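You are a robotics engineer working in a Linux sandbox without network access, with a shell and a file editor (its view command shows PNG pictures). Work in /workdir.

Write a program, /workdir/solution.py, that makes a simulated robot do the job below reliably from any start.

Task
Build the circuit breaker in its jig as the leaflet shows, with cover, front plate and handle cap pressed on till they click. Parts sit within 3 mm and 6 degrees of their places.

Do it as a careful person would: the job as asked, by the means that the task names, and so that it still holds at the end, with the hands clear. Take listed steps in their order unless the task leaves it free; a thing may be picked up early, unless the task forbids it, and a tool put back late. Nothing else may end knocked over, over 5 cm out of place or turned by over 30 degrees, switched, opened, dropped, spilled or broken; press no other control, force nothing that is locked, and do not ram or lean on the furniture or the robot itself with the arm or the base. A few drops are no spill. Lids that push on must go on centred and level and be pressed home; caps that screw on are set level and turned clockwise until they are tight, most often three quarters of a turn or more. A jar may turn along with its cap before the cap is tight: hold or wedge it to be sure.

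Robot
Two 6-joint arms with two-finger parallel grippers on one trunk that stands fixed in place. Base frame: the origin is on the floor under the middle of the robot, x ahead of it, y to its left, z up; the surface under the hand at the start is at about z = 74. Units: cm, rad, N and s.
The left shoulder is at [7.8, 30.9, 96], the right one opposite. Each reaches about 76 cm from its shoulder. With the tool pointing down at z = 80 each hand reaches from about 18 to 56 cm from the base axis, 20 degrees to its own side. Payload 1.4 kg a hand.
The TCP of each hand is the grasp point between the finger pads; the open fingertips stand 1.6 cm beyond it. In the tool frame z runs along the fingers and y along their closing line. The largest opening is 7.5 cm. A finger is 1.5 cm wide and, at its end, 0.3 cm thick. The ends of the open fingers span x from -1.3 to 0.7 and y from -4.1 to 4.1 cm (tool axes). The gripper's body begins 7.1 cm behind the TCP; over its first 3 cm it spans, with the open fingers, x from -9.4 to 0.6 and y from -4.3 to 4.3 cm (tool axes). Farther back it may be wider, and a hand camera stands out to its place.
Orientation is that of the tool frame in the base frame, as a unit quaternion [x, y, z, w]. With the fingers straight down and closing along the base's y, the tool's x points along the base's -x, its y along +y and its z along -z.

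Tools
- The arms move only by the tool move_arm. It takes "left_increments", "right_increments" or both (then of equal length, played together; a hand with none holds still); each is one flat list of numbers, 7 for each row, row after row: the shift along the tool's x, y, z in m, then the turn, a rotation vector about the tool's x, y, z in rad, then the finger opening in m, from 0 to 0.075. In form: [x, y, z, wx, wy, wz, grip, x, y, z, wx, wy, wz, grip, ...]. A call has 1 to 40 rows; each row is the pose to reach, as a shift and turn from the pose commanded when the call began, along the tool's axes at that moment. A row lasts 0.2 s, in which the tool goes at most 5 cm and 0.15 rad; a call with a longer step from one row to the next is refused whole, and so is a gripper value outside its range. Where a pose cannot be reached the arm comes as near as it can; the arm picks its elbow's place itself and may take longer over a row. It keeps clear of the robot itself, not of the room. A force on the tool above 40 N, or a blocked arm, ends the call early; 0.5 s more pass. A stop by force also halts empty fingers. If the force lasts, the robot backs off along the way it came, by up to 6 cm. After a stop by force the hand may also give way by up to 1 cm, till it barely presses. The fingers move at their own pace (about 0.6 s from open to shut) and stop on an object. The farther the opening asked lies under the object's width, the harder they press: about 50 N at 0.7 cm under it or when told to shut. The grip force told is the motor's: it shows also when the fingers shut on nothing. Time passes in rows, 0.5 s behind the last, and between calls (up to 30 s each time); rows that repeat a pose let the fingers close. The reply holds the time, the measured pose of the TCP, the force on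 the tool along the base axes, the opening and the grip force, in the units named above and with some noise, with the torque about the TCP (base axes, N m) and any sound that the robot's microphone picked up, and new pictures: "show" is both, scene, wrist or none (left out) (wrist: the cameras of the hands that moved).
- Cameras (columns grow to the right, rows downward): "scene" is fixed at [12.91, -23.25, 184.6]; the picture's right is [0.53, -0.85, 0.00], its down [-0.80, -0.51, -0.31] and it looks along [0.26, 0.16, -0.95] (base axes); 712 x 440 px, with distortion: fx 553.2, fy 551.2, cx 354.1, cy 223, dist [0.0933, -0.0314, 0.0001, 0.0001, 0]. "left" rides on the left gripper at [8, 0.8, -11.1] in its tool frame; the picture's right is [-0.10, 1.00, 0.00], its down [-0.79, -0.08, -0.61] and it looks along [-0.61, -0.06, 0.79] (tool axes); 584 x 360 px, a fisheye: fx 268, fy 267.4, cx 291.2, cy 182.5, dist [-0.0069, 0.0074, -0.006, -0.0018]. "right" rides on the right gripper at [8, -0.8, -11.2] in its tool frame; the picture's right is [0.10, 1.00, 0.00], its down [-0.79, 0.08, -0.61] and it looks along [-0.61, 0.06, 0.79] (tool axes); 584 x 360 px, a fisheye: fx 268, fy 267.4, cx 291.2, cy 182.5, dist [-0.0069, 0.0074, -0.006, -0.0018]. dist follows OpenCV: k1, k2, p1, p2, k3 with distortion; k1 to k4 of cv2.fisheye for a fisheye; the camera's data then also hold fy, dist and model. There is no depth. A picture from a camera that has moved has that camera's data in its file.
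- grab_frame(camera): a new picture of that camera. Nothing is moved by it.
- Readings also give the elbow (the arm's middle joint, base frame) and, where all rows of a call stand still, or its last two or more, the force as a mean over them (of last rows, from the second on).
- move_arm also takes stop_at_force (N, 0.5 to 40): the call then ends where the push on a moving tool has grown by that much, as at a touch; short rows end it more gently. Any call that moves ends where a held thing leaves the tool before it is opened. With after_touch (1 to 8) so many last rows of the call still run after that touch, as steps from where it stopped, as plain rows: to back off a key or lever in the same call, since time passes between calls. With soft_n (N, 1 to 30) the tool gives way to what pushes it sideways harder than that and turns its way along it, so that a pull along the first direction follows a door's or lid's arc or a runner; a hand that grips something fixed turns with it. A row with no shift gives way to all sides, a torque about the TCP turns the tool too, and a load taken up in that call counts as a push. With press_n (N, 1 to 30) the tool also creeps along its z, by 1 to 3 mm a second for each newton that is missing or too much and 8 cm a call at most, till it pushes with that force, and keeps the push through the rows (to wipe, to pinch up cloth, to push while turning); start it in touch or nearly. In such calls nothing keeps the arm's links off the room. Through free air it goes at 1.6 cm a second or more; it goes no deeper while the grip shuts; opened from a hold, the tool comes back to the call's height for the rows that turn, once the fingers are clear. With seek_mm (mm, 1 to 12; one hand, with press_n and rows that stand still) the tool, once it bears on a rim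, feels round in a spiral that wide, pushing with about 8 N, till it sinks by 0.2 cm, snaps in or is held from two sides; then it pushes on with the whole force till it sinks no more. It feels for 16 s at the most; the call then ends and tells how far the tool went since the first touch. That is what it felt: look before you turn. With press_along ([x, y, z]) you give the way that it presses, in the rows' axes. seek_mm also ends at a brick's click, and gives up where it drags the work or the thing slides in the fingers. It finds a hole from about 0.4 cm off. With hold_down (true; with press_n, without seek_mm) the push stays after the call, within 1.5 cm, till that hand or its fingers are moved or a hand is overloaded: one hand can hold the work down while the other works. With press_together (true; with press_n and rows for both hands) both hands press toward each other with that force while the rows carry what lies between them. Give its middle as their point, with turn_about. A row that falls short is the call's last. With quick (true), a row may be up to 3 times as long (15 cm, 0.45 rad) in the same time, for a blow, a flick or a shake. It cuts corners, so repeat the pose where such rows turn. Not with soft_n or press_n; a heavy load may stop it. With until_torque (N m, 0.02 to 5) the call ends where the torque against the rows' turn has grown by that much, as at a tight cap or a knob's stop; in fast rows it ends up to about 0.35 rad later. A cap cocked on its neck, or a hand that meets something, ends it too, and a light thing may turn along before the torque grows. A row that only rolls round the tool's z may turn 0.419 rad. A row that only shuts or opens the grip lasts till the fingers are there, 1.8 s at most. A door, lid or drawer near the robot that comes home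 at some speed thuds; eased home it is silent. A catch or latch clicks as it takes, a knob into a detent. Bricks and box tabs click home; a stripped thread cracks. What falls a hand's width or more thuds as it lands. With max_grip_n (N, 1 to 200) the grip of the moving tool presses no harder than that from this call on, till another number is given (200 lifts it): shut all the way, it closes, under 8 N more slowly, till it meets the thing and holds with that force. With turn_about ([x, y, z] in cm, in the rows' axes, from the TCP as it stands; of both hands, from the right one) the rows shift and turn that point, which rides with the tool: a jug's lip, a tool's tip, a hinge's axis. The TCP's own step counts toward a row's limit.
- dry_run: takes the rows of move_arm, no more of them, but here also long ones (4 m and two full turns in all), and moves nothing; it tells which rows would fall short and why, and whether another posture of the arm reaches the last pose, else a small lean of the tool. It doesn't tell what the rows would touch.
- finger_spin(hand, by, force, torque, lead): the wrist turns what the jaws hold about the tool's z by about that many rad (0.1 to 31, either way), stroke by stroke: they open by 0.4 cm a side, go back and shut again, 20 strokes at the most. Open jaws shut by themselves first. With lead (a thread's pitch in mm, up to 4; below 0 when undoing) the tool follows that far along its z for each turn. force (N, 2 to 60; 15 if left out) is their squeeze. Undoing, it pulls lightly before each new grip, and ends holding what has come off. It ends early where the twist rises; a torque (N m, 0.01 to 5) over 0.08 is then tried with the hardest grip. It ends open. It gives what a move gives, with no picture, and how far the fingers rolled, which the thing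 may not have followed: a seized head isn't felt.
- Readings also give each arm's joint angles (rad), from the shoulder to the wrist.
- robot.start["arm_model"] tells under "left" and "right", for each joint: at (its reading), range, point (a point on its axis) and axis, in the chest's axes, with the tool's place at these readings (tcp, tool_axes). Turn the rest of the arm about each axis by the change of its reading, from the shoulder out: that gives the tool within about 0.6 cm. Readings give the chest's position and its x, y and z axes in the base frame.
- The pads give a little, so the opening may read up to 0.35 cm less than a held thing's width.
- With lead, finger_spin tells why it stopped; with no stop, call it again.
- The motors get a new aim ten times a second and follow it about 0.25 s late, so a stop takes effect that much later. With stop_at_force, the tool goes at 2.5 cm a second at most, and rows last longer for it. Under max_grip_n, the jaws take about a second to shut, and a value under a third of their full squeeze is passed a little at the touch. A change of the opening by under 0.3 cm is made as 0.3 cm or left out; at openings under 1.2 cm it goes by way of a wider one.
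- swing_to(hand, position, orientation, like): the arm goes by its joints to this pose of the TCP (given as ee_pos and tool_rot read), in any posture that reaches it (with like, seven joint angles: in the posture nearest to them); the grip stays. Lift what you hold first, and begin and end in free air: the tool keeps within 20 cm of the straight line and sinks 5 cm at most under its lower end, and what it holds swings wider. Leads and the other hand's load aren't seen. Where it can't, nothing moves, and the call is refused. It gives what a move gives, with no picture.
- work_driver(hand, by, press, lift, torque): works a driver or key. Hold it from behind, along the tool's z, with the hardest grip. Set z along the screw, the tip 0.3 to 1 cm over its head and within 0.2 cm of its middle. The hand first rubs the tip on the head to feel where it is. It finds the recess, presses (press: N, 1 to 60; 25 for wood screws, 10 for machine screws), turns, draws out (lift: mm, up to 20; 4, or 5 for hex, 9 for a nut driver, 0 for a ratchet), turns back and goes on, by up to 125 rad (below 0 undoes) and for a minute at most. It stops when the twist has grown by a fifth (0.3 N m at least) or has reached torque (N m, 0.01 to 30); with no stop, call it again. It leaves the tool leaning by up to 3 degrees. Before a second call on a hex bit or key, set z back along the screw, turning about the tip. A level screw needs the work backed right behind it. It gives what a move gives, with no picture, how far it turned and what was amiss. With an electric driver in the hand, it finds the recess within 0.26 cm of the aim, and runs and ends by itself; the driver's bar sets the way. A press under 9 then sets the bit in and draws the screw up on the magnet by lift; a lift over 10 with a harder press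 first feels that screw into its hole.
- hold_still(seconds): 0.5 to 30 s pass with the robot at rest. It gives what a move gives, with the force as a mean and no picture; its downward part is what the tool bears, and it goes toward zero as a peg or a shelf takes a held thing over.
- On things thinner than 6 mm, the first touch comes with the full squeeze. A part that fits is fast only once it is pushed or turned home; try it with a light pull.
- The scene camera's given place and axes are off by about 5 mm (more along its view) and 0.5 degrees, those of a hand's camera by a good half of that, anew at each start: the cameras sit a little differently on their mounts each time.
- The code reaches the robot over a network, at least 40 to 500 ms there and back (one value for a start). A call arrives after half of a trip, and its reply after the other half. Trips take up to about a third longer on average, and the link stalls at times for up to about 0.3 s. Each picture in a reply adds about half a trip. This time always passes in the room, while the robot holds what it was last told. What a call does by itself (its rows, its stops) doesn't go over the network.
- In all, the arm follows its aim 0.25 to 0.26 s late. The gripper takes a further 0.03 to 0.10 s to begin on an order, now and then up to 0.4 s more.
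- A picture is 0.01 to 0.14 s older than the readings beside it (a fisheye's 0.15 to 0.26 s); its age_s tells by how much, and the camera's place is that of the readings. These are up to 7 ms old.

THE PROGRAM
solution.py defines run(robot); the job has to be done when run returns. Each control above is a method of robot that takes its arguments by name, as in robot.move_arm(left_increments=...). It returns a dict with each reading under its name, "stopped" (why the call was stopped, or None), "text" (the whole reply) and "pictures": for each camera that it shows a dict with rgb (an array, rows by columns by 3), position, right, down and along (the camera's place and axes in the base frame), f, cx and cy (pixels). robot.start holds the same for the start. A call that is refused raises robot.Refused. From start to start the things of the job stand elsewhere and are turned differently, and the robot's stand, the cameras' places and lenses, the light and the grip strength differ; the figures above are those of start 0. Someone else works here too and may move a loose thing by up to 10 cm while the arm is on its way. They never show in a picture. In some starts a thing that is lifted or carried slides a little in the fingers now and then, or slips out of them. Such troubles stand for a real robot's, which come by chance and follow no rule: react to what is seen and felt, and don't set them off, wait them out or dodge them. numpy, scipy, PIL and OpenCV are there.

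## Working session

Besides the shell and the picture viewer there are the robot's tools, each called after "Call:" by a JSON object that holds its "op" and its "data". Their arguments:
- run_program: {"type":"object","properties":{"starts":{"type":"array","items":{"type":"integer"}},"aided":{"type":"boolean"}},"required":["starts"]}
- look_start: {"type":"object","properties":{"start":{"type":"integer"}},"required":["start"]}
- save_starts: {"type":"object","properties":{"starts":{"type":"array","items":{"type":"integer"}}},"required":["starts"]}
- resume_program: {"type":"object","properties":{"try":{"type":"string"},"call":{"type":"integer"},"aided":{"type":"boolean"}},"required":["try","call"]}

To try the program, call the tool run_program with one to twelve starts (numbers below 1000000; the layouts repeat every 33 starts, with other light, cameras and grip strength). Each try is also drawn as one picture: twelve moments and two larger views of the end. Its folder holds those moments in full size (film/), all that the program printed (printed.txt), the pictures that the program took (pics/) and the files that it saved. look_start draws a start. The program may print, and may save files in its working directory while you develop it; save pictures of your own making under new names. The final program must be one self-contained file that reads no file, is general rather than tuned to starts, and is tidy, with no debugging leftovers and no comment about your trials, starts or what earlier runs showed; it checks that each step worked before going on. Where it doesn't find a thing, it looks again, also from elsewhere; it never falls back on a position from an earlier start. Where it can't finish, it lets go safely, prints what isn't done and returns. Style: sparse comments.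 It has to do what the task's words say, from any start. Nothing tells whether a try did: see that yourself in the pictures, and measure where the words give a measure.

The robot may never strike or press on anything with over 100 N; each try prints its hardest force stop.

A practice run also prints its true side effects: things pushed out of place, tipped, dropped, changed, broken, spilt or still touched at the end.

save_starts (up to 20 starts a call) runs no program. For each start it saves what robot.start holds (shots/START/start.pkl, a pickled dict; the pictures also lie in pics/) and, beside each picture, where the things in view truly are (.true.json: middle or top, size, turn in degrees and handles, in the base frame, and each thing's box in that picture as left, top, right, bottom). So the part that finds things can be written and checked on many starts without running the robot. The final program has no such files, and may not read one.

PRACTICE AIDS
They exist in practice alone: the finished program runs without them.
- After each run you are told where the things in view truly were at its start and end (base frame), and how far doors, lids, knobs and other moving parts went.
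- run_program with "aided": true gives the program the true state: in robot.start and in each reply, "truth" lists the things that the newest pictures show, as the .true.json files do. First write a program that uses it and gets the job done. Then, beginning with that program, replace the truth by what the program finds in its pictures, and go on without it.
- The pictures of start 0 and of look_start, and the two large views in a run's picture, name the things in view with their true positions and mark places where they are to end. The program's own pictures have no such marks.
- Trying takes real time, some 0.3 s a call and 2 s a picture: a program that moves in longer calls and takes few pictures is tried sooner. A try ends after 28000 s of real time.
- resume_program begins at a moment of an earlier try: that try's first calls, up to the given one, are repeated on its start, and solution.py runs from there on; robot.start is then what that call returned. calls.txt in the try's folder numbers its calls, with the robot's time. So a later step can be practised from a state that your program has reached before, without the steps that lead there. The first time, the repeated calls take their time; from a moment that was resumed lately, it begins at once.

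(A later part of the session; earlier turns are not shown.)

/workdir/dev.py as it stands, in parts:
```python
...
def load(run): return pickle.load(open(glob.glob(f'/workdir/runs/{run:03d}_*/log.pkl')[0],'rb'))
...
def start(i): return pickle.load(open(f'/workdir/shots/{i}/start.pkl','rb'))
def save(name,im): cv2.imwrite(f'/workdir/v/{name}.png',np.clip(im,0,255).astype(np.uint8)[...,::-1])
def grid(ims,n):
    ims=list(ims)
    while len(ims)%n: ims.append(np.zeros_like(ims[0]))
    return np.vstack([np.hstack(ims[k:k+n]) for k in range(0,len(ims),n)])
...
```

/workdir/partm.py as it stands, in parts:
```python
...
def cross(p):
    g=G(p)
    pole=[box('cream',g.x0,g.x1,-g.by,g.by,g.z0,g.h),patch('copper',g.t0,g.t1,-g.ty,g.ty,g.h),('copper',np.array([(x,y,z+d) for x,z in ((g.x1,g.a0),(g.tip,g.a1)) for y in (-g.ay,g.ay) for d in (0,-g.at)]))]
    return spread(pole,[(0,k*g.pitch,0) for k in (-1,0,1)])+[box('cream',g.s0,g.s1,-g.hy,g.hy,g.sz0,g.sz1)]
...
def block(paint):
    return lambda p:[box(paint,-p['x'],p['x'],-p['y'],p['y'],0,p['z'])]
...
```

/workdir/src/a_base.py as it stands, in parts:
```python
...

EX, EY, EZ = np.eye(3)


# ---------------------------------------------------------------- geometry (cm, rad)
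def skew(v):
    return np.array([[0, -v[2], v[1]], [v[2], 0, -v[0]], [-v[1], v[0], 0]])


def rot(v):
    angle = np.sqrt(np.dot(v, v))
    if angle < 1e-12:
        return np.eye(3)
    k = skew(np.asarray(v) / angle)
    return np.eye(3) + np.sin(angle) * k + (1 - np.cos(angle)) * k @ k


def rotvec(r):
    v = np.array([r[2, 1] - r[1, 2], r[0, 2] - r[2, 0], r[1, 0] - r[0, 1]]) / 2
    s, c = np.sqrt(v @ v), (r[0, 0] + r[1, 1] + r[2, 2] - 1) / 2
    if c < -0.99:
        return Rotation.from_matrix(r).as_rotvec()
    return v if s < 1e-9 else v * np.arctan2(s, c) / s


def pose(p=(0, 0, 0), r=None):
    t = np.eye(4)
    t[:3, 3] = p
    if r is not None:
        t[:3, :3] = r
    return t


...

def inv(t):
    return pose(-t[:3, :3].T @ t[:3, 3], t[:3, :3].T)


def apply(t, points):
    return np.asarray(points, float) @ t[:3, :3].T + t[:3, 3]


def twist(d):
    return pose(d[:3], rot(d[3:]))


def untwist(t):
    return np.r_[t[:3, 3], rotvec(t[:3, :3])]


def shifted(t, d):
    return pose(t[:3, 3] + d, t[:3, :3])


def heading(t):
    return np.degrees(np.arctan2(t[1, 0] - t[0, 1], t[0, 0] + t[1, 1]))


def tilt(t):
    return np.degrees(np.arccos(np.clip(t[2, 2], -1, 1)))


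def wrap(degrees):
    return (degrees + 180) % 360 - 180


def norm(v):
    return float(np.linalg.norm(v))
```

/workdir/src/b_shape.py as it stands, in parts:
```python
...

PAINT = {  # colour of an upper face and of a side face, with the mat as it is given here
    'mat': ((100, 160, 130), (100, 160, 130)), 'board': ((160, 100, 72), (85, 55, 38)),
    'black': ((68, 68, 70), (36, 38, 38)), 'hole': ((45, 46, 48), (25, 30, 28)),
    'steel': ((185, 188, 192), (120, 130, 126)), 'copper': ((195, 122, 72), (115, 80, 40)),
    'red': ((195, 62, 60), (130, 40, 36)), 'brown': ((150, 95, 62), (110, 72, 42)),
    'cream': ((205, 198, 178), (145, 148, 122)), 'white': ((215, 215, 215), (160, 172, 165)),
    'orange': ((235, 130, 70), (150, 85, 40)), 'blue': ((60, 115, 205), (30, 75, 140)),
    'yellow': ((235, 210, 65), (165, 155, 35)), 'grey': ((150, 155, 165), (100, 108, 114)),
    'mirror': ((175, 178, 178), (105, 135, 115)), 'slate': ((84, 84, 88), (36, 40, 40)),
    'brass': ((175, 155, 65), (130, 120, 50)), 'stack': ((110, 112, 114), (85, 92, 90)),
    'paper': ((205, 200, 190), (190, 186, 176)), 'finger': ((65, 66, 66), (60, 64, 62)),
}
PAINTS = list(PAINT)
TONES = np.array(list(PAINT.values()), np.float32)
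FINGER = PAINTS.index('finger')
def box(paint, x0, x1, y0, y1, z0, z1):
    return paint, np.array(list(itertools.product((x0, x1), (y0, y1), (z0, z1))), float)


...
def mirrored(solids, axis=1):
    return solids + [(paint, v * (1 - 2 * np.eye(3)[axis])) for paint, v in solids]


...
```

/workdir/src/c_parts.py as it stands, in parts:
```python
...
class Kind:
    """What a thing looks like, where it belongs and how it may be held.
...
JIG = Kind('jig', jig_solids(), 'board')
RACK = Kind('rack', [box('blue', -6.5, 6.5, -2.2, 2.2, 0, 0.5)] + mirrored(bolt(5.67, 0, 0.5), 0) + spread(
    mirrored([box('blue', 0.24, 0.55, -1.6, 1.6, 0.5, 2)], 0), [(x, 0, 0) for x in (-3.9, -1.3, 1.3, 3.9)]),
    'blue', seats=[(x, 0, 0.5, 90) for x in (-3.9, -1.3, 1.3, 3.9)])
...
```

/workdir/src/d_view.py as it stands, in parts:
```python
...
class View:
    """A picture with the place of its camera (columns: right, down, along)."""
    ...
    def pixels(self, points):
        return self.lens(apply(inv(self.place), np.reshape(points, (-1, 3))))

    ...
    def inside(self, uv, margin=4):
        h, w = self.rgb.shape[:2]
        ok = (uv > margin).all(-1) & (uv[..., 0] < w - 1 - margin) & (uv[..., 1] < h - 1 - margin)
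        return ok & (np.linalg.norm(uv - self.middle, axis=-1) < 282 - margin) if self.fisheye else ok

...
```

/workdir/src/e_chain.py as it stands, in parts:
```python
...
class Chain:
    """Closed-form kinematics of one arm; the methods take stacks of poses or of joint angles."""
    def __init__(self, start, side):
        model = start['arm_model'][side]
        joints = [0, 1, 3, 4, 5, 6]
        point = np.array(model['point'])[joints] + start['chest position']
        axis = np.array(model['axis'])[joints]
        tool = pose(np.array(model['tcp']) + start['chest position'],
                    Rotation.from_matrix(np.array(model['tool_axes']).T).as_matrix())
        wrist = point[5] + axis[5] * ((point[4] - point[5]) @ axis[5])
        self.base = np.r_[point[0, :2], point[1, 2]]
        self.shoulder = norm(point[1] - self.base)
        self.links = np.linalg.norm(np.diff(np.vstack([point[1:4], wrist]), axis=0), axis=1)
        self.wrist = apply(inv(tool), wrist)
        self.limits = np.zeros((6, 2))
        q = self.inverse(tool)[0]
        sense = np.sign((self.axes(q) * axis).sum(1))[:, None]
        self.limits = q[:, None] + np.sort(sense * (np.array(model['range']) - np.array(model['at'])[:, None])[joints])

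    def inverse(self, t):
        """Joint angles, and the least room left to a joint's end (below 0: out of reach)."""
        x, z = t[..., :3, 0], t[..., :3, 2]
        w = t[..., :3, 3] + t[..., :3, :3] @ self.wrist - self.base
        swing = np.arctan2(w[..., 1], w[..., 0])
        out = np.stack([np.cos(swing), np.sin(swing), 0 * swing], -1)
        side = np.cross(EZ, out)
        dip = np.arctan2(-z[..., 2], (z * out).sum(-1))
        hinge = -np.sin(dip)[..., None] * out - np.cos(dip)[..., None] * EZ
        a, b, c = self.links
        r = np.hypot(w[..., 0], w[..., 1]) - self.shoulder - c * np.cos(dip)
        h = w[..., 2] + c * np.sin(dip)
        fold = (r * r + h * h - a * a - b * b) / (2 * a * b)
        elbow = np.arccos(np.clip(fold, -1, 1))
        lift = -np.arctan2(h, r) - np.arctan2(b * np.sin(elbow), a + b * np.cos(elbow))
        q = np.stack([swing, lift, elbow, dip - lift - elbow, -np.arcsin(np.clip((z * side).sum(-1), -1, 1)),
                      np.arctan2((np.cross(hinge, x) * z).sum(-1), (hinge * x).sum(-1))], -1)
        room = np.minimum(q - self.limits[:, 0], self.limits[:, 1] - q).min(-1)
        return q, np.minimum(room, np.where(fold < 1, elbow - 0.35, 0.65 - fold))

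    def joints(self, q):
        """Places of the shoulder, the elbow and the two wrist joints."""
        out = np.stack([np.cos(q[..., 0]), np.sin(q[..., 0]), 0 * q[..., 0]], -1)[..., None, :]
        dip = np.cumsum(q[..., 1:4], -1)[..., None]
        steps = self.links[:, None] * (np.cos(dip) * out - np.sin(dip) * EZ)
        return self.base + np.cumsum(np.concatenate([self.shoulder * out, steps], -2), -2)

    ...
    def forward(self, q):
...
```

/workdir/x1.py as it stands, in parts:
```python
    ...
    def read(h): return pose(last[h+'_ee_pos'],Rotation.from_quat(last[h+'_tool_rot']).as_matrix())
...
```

```bash
cd /workdir && cat > t1.py <<'E'
from dev import *
ims=[]
for s in range(33):
    st=start(s);v=View(st['pictures']['scene'])
    T={}
    for c in ('scene','left','right'):
        j=json.load(open(f'shots/{s}/pics/000_{c}.true.json'))
        j=j if isinstance(j,list) else j.get('things',j)
        for t in j: T[(t['name'],tuple(t['centre']))]=t
    P=np.array([k[1] for k in T]);uv=v.pixels(P)
    print(s,len(T),(~v.inside(uv,12)).sum(),np.round(v.told[:3,3]),np.round(st['left_ee_pos']),np.round(st['right_ee_pos']),np.round(st['chest position']),v.rgb.shape,round(v.focal[0]))
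    if s%3==1: ims.append(cv2.resize(st['pictures']['scene']['rgb'],(534,330),interpolation=cv2.INTER_AREA))
save('a',grid(ims,3))
c=Chain(start(0),'left');print(c.base,c.shoulder,c.links,c.wrist,np.degrees(c.limits))
E
python t1.py
```

```text
0 16 0 [ 13. -23. 185.] [28. 44. 96.] [ 32. -23.  97.] [ 0.  0. 96.] (440, 712, 3) 553
1 16 0 [ 14. -18. 181.] [29. 42. 97.] [ 30. -16. 100.] [-0. -0. 96.] (440, 712, 3) 527
2 16 0 [ 28.  -5. 185.] [ 27.  46. 101.] [ 30. -15.  97.] [-0. -0. 96.] (440, 712, 3) 526
3 16 0 [  3.  -2. 224.] [32. 35. 96.] [ 31. -36.  97.] [ 0.  0. 96.] (440, 712, 3) 586
4 16 0 [ 18.  -3. 190.] [23. 49. 99.] [27. -5. 99.] [ 0.  0. 96.] (440, 712, 3) 586
5 16 0 [  2. -81. 141.] [29. 42. 97.] [ 34. -20.  97.] [-0.  0. 96.] (440, 712, 3) 519
6 16 0 [ 25.  47. 171.] [29. 42. 96.] [ 28. -18. 102.] [ 0. -0. 96.] (440, 712, 3) 443
7 16 0 [ 27. -35. 182.] [28. 44. 97.] [ 34. -19.  97.] [ 0. -0. 96.] (440, 712, 3) 412
8 16 0 [ 25.  76. 146.] [34. 20. 97.] [ 30. -15.  99.] [ 0. -0. 96.] (440, 712, 3) 400
9 16 0 [ 26. -18. 183.] [ 25.  10. 103.] [ 28. -18. 101.] [ 0. -0. 96.] (440, 712, 3) 389
10 16 0 [  4. -49. 217.] [31. 38. 96.] [ 33. -34. 100.] [ 0. -0. 96.] (440, 712, 3) 522
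11 16 0 [  6. -12. 219.] [29. 42. 96.] [ 31. -24.  97.] [ 0.  0. 96.] (440, 712, 3) 586
12 16 0 [ 15.  23. 182.] [30. 40. 97.] [ 29. -27.  97.] [-0. -0. 96.] (440, 712, 3) 424
13 16 0 [ 29.   7. 184.] [31. 12. 97.] [ 35. -19.  97.] [ 0.  0. 96.] (440, 712, 3) 470
14 16 0 [   1. -111.  162.] [27.  4. 97.] [ 34. -21.  97.] [-0. -0. 96.] (440, 712, 3) 586
15 16 0 [ -38. -136.  185.] [27.  5. 97.] [ 29. -27.  99.] [ 0.  0. 96.] (440, 712, 3) 586
16 16 0 [  5. -21. 223.] [30. 40. 96.] [ 33. -28.  97.] [-0. -0. 96.] (440, 712, 3) 573
17 16 0 [ -0. -23. 219.] [ 27.  45. 100.] [ 29. -17. 100.] [-0. -0. 96.] (440, 712, 3) 586
18 16 0 [ 19. -79. 135.] [32.  9. 97.] [ 29. -16. 101.] [ 0. -0. 96.] (440, 712, 3) 468
19 16 0 [ 17. -35. 184.] [33. 23. 97.] [ 31. -11.  97.] [-0. -0. 96.] (440, 712, 3) 586
20 16 0 [ 38.  92. 119.] [30. 13. 99.] [ 25. -11. 102.] [-0. -0. 96.] (440, 712, 3) 514
21 16 0 [ 17. -87. 141.] [31. 11. 97.] [ 30. -14. 100.] [ 0.  0. 96.] (440, 712, 3) 438
22 16 0 [ 25. -10. 186.] [28. 43. 96.] [ 29. -16.  99.] [-0.  0. 96.] (440, 712, 3) 470
23 16 0 [   8. -118.  169.] [27.  6. 99.] [ 35. -19.  97.] [-0.  0. 96.] (440, 712, 3) 586
24 16 0 [ 20. -32. 183.] [ 29.  16. 101.] [32. -9. 97.] [ 0.  0. 96.] (440, 712, 3) 571
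25 16 0 [  2. -80. 143.] [ 30.  14. 100.] [ 30. -15.  99.] [-0. -0. 96.] (440, 712, 3) 537
26 16 0 [ 11.  18. 184.] [30. 40. 96.] [ 32. -24. 100.] [ 0. -0. 96.] (440, 712, 3) 396
27 16 0 [ 14. -17. 184.] [ 27.  45. 100.] [ 34. -21.  97.] [ 0. -0. 96.] (440, 712, 3) 448
28 16 0 [ 22.  -3. 190.] [27. 46. 96.] [ 34. -20.  97.] [ 0.  0. 96.] (440, 712, 3) 528
29 16 0 [ -0. 100. 152.] [32. 10. 97.] [ 30. -14.  97.] [-0. -0. 96.] (440, 712, 3) 586
30 16 0 [ 12. -22. 181.] [30. 41. 96.] [ 32. -23.  97.] [-0. -0. 96.] (440, 712, 3) 535
31 16 0 [-59. 122. 232.] [27.  4. 97.] [ 32. -23.  97.] [-0. -0. 96.] (440, 712, 3) 586
32 16 0 [ 10.   1. 219.] [27. 45. 96.] [ 26. -47.  96.] [ 0.  0. 96.] (440, 712, 3) 586
[ 6.   30.01 96.  ] 1.9994499243541954 [26.404 25.226  7.403] [ -4.408   0.001 -16.625] [[-173.004  147.996]
 [-177.995   28.005]
 [ -11.751  161.249]
 [ -74.25   101.75 ]
 [ -87.997   88.003]
 [-118.006  117.994]]
```

View /workdir/v/a.png

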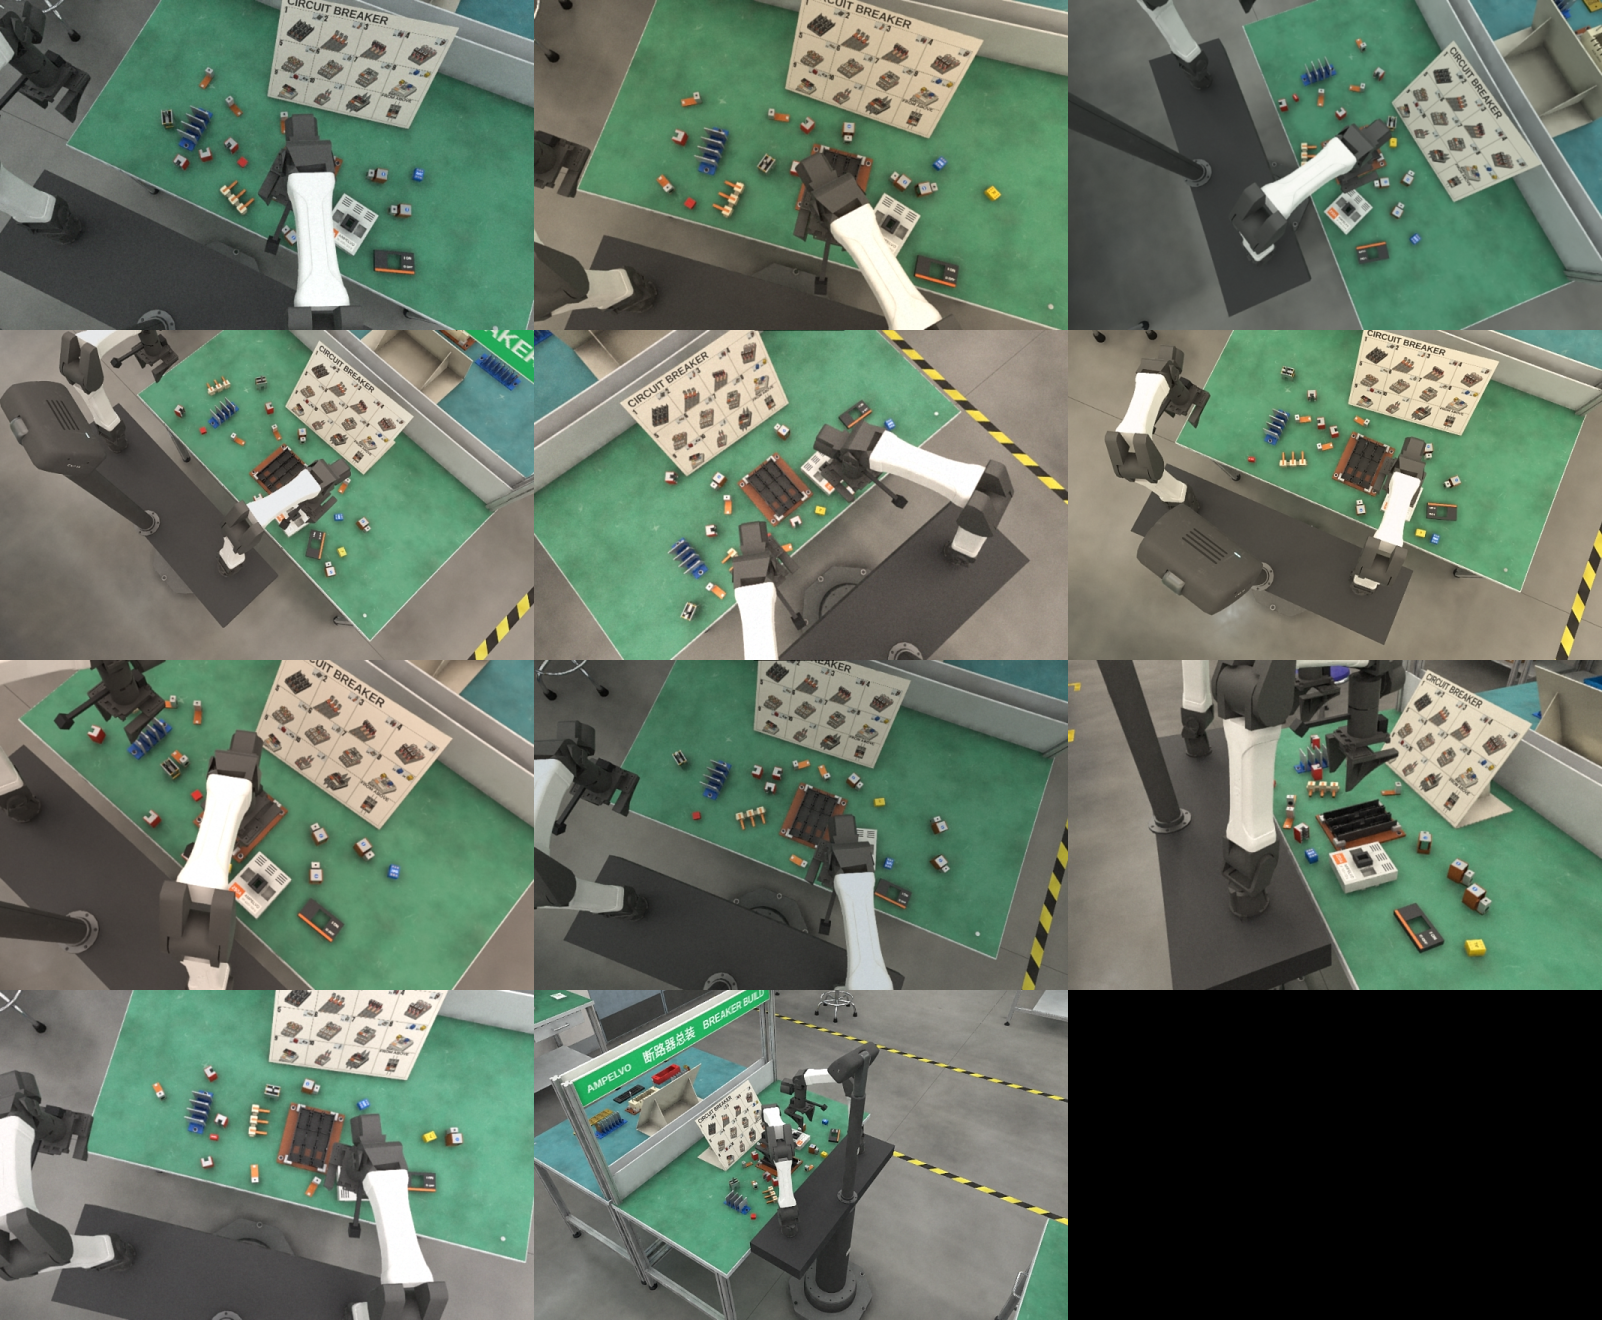

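```bash
cd /workdir && cat > t1.py <<'E'
from dev import *
ims=[]
B=box('black',-12,13,-41,41,85,89)[1]
for s in (7,13,25,31,15,29):
    st=start(s);v=View(st['pictures']['scene']);im=np.ascontiguousarray(st['pictures']['scene']['rgb'])
    for i,j in itertools.combinations(range(8),2):
        if (B[i]!=B[j]).sum()==1:
            uv=v.pixels(np.linspace(B[i],B[j],40))
            cv2.polylines(im,[uv.astype(np.int32)],False,(255,0,0) if B[i,2]==B[j,2]==B[:,2].max() else (0,255,255),1)
    ims.append(im)
save('a',grid(ims,2))
E
python t1.py
```

```text
(no output)
```

View /workdir/v/a.png

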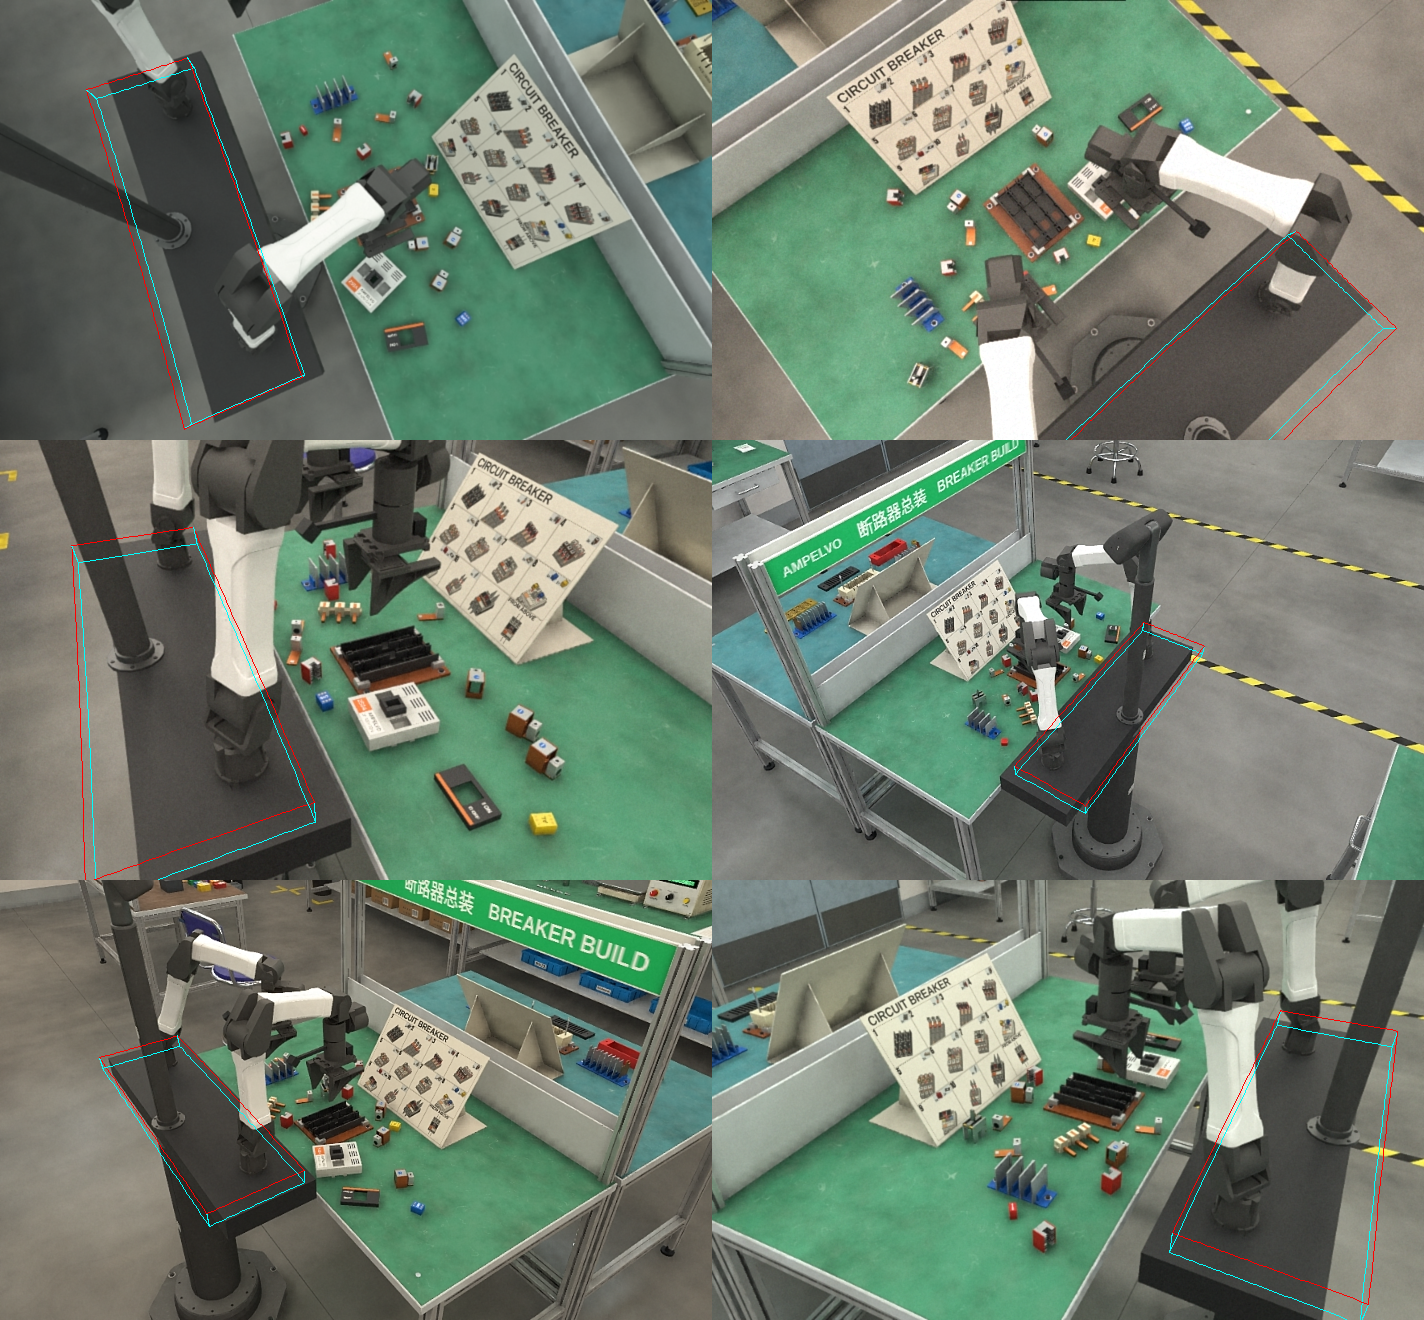

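```bash
cd /workdir && cp -r src old/src_ctx2
python - <<'E'
import re
p='src/a_base.py';s=open(p).read()
a=s.index('def rotvec(r):');b=s.index('def pose(')
s=s[:a]+'''def rotvec(r):
    v = np.stack([r[..., 2, 1] - r[..., 1, 2], r[..., 0, 2] - r[..., 2, 0], r[..., 1, 0] - r[..., 0, 1]], -1) / 2
    s, c = np.linalg.norm(v, axis=-1), (np.trace(r, axis1=-2, axis2=-1) - 1) / 2
    if np.min(c) < -0.99:
        return Rotation.from_matrix(r).as_rotvec()
    return v * (np.arctan2(s, c) / np.maximum(s, 1e-12))[..., None]


'''+s[b:]
a=s.index('def inv(t):');b=s.index('def heading(')
s=s[:a]+'''def inv(t):
    back = np.array(t)
    back[..., :3, :3] = np.swapaxes(t[..., :3, :3], -1, -2)
    back[..., :3, 3:] = -back[..., :3, :3] @ t[..., :3, 3:]
    return back


def apply(t, points):
    points = np.asarray(points, float)
    if points.ndim == 1:
        return t[..., :3, :3] @ points + t[..., :3, 3]
    return points @ np.swapaxes(t[..., :3, :3], -1, -2) + t[..., None, :3, 3]


def twist(d):
    return pose(d[:3], rot(d[3:]))


def untwist(t):
    return np.concatenate([t[..., :3, 3], rotvec(t[..., :3, :3])], -1)


def adjoint(t):
    """Carries a twist from the frame t to the frame that t is given in."""
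    r = t[:3, :3]
    return np.block([[r, skew(t[:3, 3]) @ r], [0 * r, r]])


def shifted(t, d):
    moved = np.array(t)
    moved[..., :3, 3] += d
    return moved


'''+s[b:]
s=s.replace("np.clip(t[2, 2], -1, 1)","np.clip(t[..., 2, 2], -1, 1)")
s=s.replace("EX, EY, EZ = np.eye(3)\n","EX, EY, EZ = np.eye(3)\nDOWN = np.diag([-1.0, 1, -1, 1])\n")
s+='''

class Trouble(Exception):
    """A step that did not work."""
'''
open(p,'w').write(s)

p='src/b_shape.py';s=open(p).read()
a=s.index('PAINT = {');b=s.index('PAINTS = ')
s=s[:a]+'''PAINT = {  # colour of an upper face and of a side face, with the mat as it is given here
    'mat': ((100, 160, 130), (65, 104, 85)), 'board': ((140, 85, 62), (84, 58, 40)),
    'black': ((58, 56, 57), (28, 27, 27)), 'hole': ((55, 56, 57), (28, 30, 29)),
    'steel': ((195, 190, 192), (108, 118, 111)), 'copper': ((205, 122, 73), (85, 63, 32)),
    'red': ((215, 66, 64), (115, 40, 32)), 'brown': ((150, 97, 70), (98, 60, 34)),
    'cream': ((235, 218, 193), (150, 142, 117)), 'white': ((232, 225, 226), (142, 146, 143)),
    'orange': ((245, 130, 70), (150, 85, 40)), 'blue': ((78, 128, 212), (22, 72, 139)),
    'navy': ((43, 75, 140), (12, 40, 88)), 'yellow': ((240, 203, 65), (150, 136, 28)),
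    'grey': ((165, 168, 175), (82, 89, 101)), 'mirror': ((180, 179, 179), (90, 112, 98)),
    'slate': ((74, 72, 75), (39, 39, 39)), 'brass': ((163, 140, 76), (95, 97, 43)),
    'stack': ((110, 112, 114), (86, 87, 85)), 'paper': ((205, 198, 186), (190, 184, 172)),
    'finger': ((55, 55, 55), (50, 52, 51)),
}
'''+s[b:]
open(p,'w').write(s)

p='src/c_parts.py';s=open(p).read()
s=s.replace("RACK = Kind('rack', [box('blue',","RACK = Kind('rack', [box('navy',").replace("mirrored([box('blue', 0.24","mirrored([box('navy', 0.24")
open(p,'w').write(s)

p='src/e_chain.py';s=open(p).read()
s=s.replace('''        self.limits = np.zeros((6, 2))
        q = self.inverse(tool)[0]
''','''        q = self.inverse(tool)
''').replace('''        """Joint angles, and the least room left to a joint's end (below 0: out of reach)."""
''','')
a=s.index('        q = np.stack([swing');b=s.index('    def joints(')
s=s[:a]+'''        return np.stack([swing, lift, elbow, dip - lift - elbow, -np.arcsin(np.clip((z * side).sum(-1), -1, 1)),
                         np.arctan2((np.cross(hinge, x) * z).sum(-1), (hinge * x).sum(-1))], -1)

    def room(self, q):
        """The least angle left to a joint's end or to the stretched arm; below 0 out of reach."""
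        return np.minimum(np.minimum(q - self.limits[:, 0], self.limits[:, 1] - q).min(-1), q[..., 2] - 0.3)

'''+s[b:]
s+='''
    def loads(self, q):
        """How much the arm's own weight bears on each joint."""
        places, axes, hand = self.joints(q), self.axes(q), apply(self.forward(q), (-4, 0, -12))

        def lever(joint, point):
            return np.cross(axes[..., joint, :], point - places[..., joint - 1, :])[..., 2] / 40

        elbow, wrist = places[..., 1, :], places[..., 2, :]
        return np.stack([0 * q[..., 0], (lever(1, hand) + 0.8 * lever(1, wrist) + lever(1, elbow)) / 2,
                         lever(2, hand) + 0.5 * lever(2, wrist), lever(3, hand), lever(4, hand), 0 * q[..., 0]], -1)
'''
open(p,'w').write(s)
E
cat > t1.py <<'E'
from dev import *
L=load(9)
for h in ('left','right'):
    ch=Chain(start(37),h);R=[l for l in L if l['h']==h and 'q' in l]
    q=np.array([ch.inverse(l['read']) for l in R]);c=np.array([l['q'] for l in R])
    dq=np.diff(q,axis=0);lag=(c-q)[1:]
    for j in range(6):
        m=np.abs(dq[:,j])>.006;s=np.sign(dq[m,j]);A=np.c_[s,np.ones(m.sum())];x=np.linalg.lstsq(A,lag[m,j],rcond=None)[0]
        print(h,j,m.sum(),'k,bias',(x*1000).round(1),'sd',((lag[m,j]-A@x).std()*1000).round(1))
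    for l,a,b in zip(R[1:],dq,lag):
        if l['tag'] in('dither','','still'): print(l['tag'],(a*1000).round(0),(b*1000).round(0),l['r'][h+'_wrist_force'])
print(L[3]['r']['text'])
E
python t1.py
```

```text
left 0 13 k,bias [4.1 1.4] sd 2.0
left 1 6 k,bias [10.8 -0.6] sd 2.0
left 2 13 k,bias [ 7.2 -2.1] sd 3.7
left 3 15 k,bias [ 6.  -1.6] sd 3.6
left 4 8 k,bias [ 5.7 -0. ] sd 1.3
left 5 7 k,bias [ 6.2 -0.9] sd 2.9
still [-0.  0. -0.  0. -0. -0.] [-1.  4. -6. -9. -4. -7.] [-3.0, 0.1, -0.3]
dither [23. -4. 63. 49. 59. -5.] [ 8. -2.  1.  9.  6.  1.] [2.4, 0.3, 0.5]
dither [-37. -40. -42. -28. -37. -40.] [ -5. -11.  -7. -13.  -7.  -9.] [-0.3, -0.1, -0.6]
dither [20.  4. 15. 17. 21. 15.] [ 9. 18. 11.  3.  5.  9.] [0.9, -0.8, 2.1]
dither [-10.   6.  -3.  -6. -10.  -8.] [ -3. -10.  -8. -12.  -7.  -5.] [-2.4, -1.2, -1.9]
dither [ 6. -1. -0.  2.  4.  6.] [6. 6. 7. 1. 4. 4.] [0.8, 1.1, 0.9]
dither [-5.  2. -2.  2. -5. -3.] [  1.  -6.  -0. -11.  -1.  -3.] [-0.6, 0.9, 0.4]
dither [ 4. -1.  1. -1.  3.  0.] [ 3.  1.  5. -4.  2.  3.] [-2.1, -1.7, -0.6]
dither [-1. -1.  0. -1. -2.  1.] [ 2. -1.  2. -5.  2.  0.] [-1.7, -1.0, 0.2]
 [  28.   46. -155.  102.   -0.   24.] [  4.   9. -10.   5.   2.   6.] [-2.7, -1.4, -1.1]
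 [  -0.  129.  185. -320.    2.    4.] [  4.  12.   9. -11.   1.   2.] [0.6, 1.2, 1.6]
 [ 1. -1.  8. -8.  0. -1.] [ 3. 13.  1. -4.  1.  3.] [-0.4, -0.2, 0.8]
 [ 0.  0.  2. -1. -1.  0.] [ 2. 12. -1. -3.  2.  2.] [0.9, 0.5, 1.2]
 [-0.  0.  0. -0. -0. -0.] [ 3. 12. -1. -3.  2.  3.] [-0.3, 0.2, 0.4]
 [-0.  0.  0. -0. -0. -0.] [ 3. 12. -2. -2.  2.  3.] [0.1, -0.2, 0.5]
 [ 0. -0.  0. -0.  0.  0.] [ 3. 13. -2. -2.  2.  3.] [0.0, -0.7, 1.2]
 [-0. -0.  1. -1. -0. -0.] [ 3. 13. -3. -1.  2.  3.] [-0.3, 0.8, 0.7]
right 0 13 k,bias [ 4.2 -0.3] sd 1.9
right 1 5 k,bias [13.   2.3] sd 2.5
right 2 16 k,bias [ 2.7 -4. ] sd 6.5
right 3 12 k,bias [4.  2.4] sd 4.6
right 4 16 k,bias [ 4.5 -1.2] sd 4.4
right 5 10 k,bias [ 5. -0.] sd 1.7
still [ 0.  1. -2.  1.  0.  0.] [  4.   9. -19.   7.  -9.  -4.] [-2.3, -1.3, -1.7]
dither [ 5.  0. 50. 42. 56. 60.] [ 3.  1. -2. 14.  5.  6.] [-0.8, -0.9, 1.3]
dither [-45. -38. -29. -35. -39. -39.] [ -2. -11. -23.  -1.  -6.  -4.] [-1.7, -0.5, -1.1]
dither [29.  3.  7. 23. 22. 25.] [ 2. 19.  4.  9.  5.  4.] [3.1, 0.2, 1.2]
dither [-12.  -3.  -3.  -7. -10. -12.] [ -8.  -0. -15.  -6.  -7.  -6.] [-3.0, -1.2, -1.6]
dither [ 4.  2. -1.  4.  0.  2.] [ 3. 13.  1.  5.  8.  7.] [2.3, 0.4, 0.8]
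dither [-3. -2.  3. -3.  1. -1.] [ -3.   5. -12.  -2.  -3.  -1.] [-1.8, -0.1, -1.1]
dither [ 3.  1. -1.  2.  1.  1.] [-0.  9. -5.  1.  2.  4.] [-0.1, -1.2, -0.7]
dither [-1.  0.  1. -1. -2. -1.] [-1.  7. -8.  1.  2.  3.] [-2.4, -1.0, -0.5]
 [-928.  254. -453.  191.   13. -920.] [ -1.  13.  -5.   2. -11.  -5.] [-2.9, 1.9, -1.4]
 [  -2.   50.  289. -344.   -1.   -2.] [  1.  20.  -0.  -6. -10.  -3.] [0.1, 0.5, 0.4]
 [  0.   0.  11. -10.   1.   0.] [  1.  19. -11.   4. -11.  -3.] [0.1, -0.3, 0.4]
 [-1.  0. -0.  1. -2. -1.] [  1.  19. -11.   3. -10.  -3.] [-1.0, 1.4, 1.1]
 [ 0.  2. -3.  3.  1.  0.] [  1.  17.  -8.  -0. -11.  -3.] [-1.3, 0.8, 0.0]
 [ 0.  0.  0. -0.  0.  0.] [  1.  17.  -8.   0. -11.  -3.] [-2.0, 1.1, 0.5]
 [0. 0. 0. 0. 0. 0.] [  1.  17.  -8.   0. -11.  -3.] [-0.4, 0.7, 0.1]
 [ 0.  0.  0. -0.  0.  0.] [  1.  17.  -8.   0. -11.  -3.] [-2.1, 2.5, 0.4]
time_s: 6.8
left_ee_pos: [35.6, 49.79, 88.12]
left_tool_rot: [0.008, 1.0, 0.008, 0.005]
left_wrist_force: [-3.7, -2.2, -1.5]
left_moment: [-0.03, 0.01, -0.03]
left_opening: 7.51
left_finger_force: 0.0
left_joint angles: [-0.522, 0.501, 0.0, 1.59, 1.035, 1.58, -0.536]
left_elbow: [18.7, 37.29, 119.2]
right_ee_pos: [26.53, -6.16, 96.67]
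right_tool_rot: [-0.003, 1.0, 0.006, 0.0]
right_wrist_force: [0.6, -0.2, -0.2]
right_moment: [0.0, 0.02, -0.03]
right_opening: 7.51
right_finger_force: 0.1
right_joint angles: [0.759, 0.272, 0.0, 1.567, 1.293, 1.562, 0.754]
right_elbow: [12.58, -23.71, 121.39]
left joints allow a turn about the tool's z of: [1.571, -2.618]
chest position: [0.01, -0.0, 96.0]
chest axes: [[1.0, 0.0, 0.0], [0.0, 1.0, 0.0], [0.0, 0.0, 1.0]]
```

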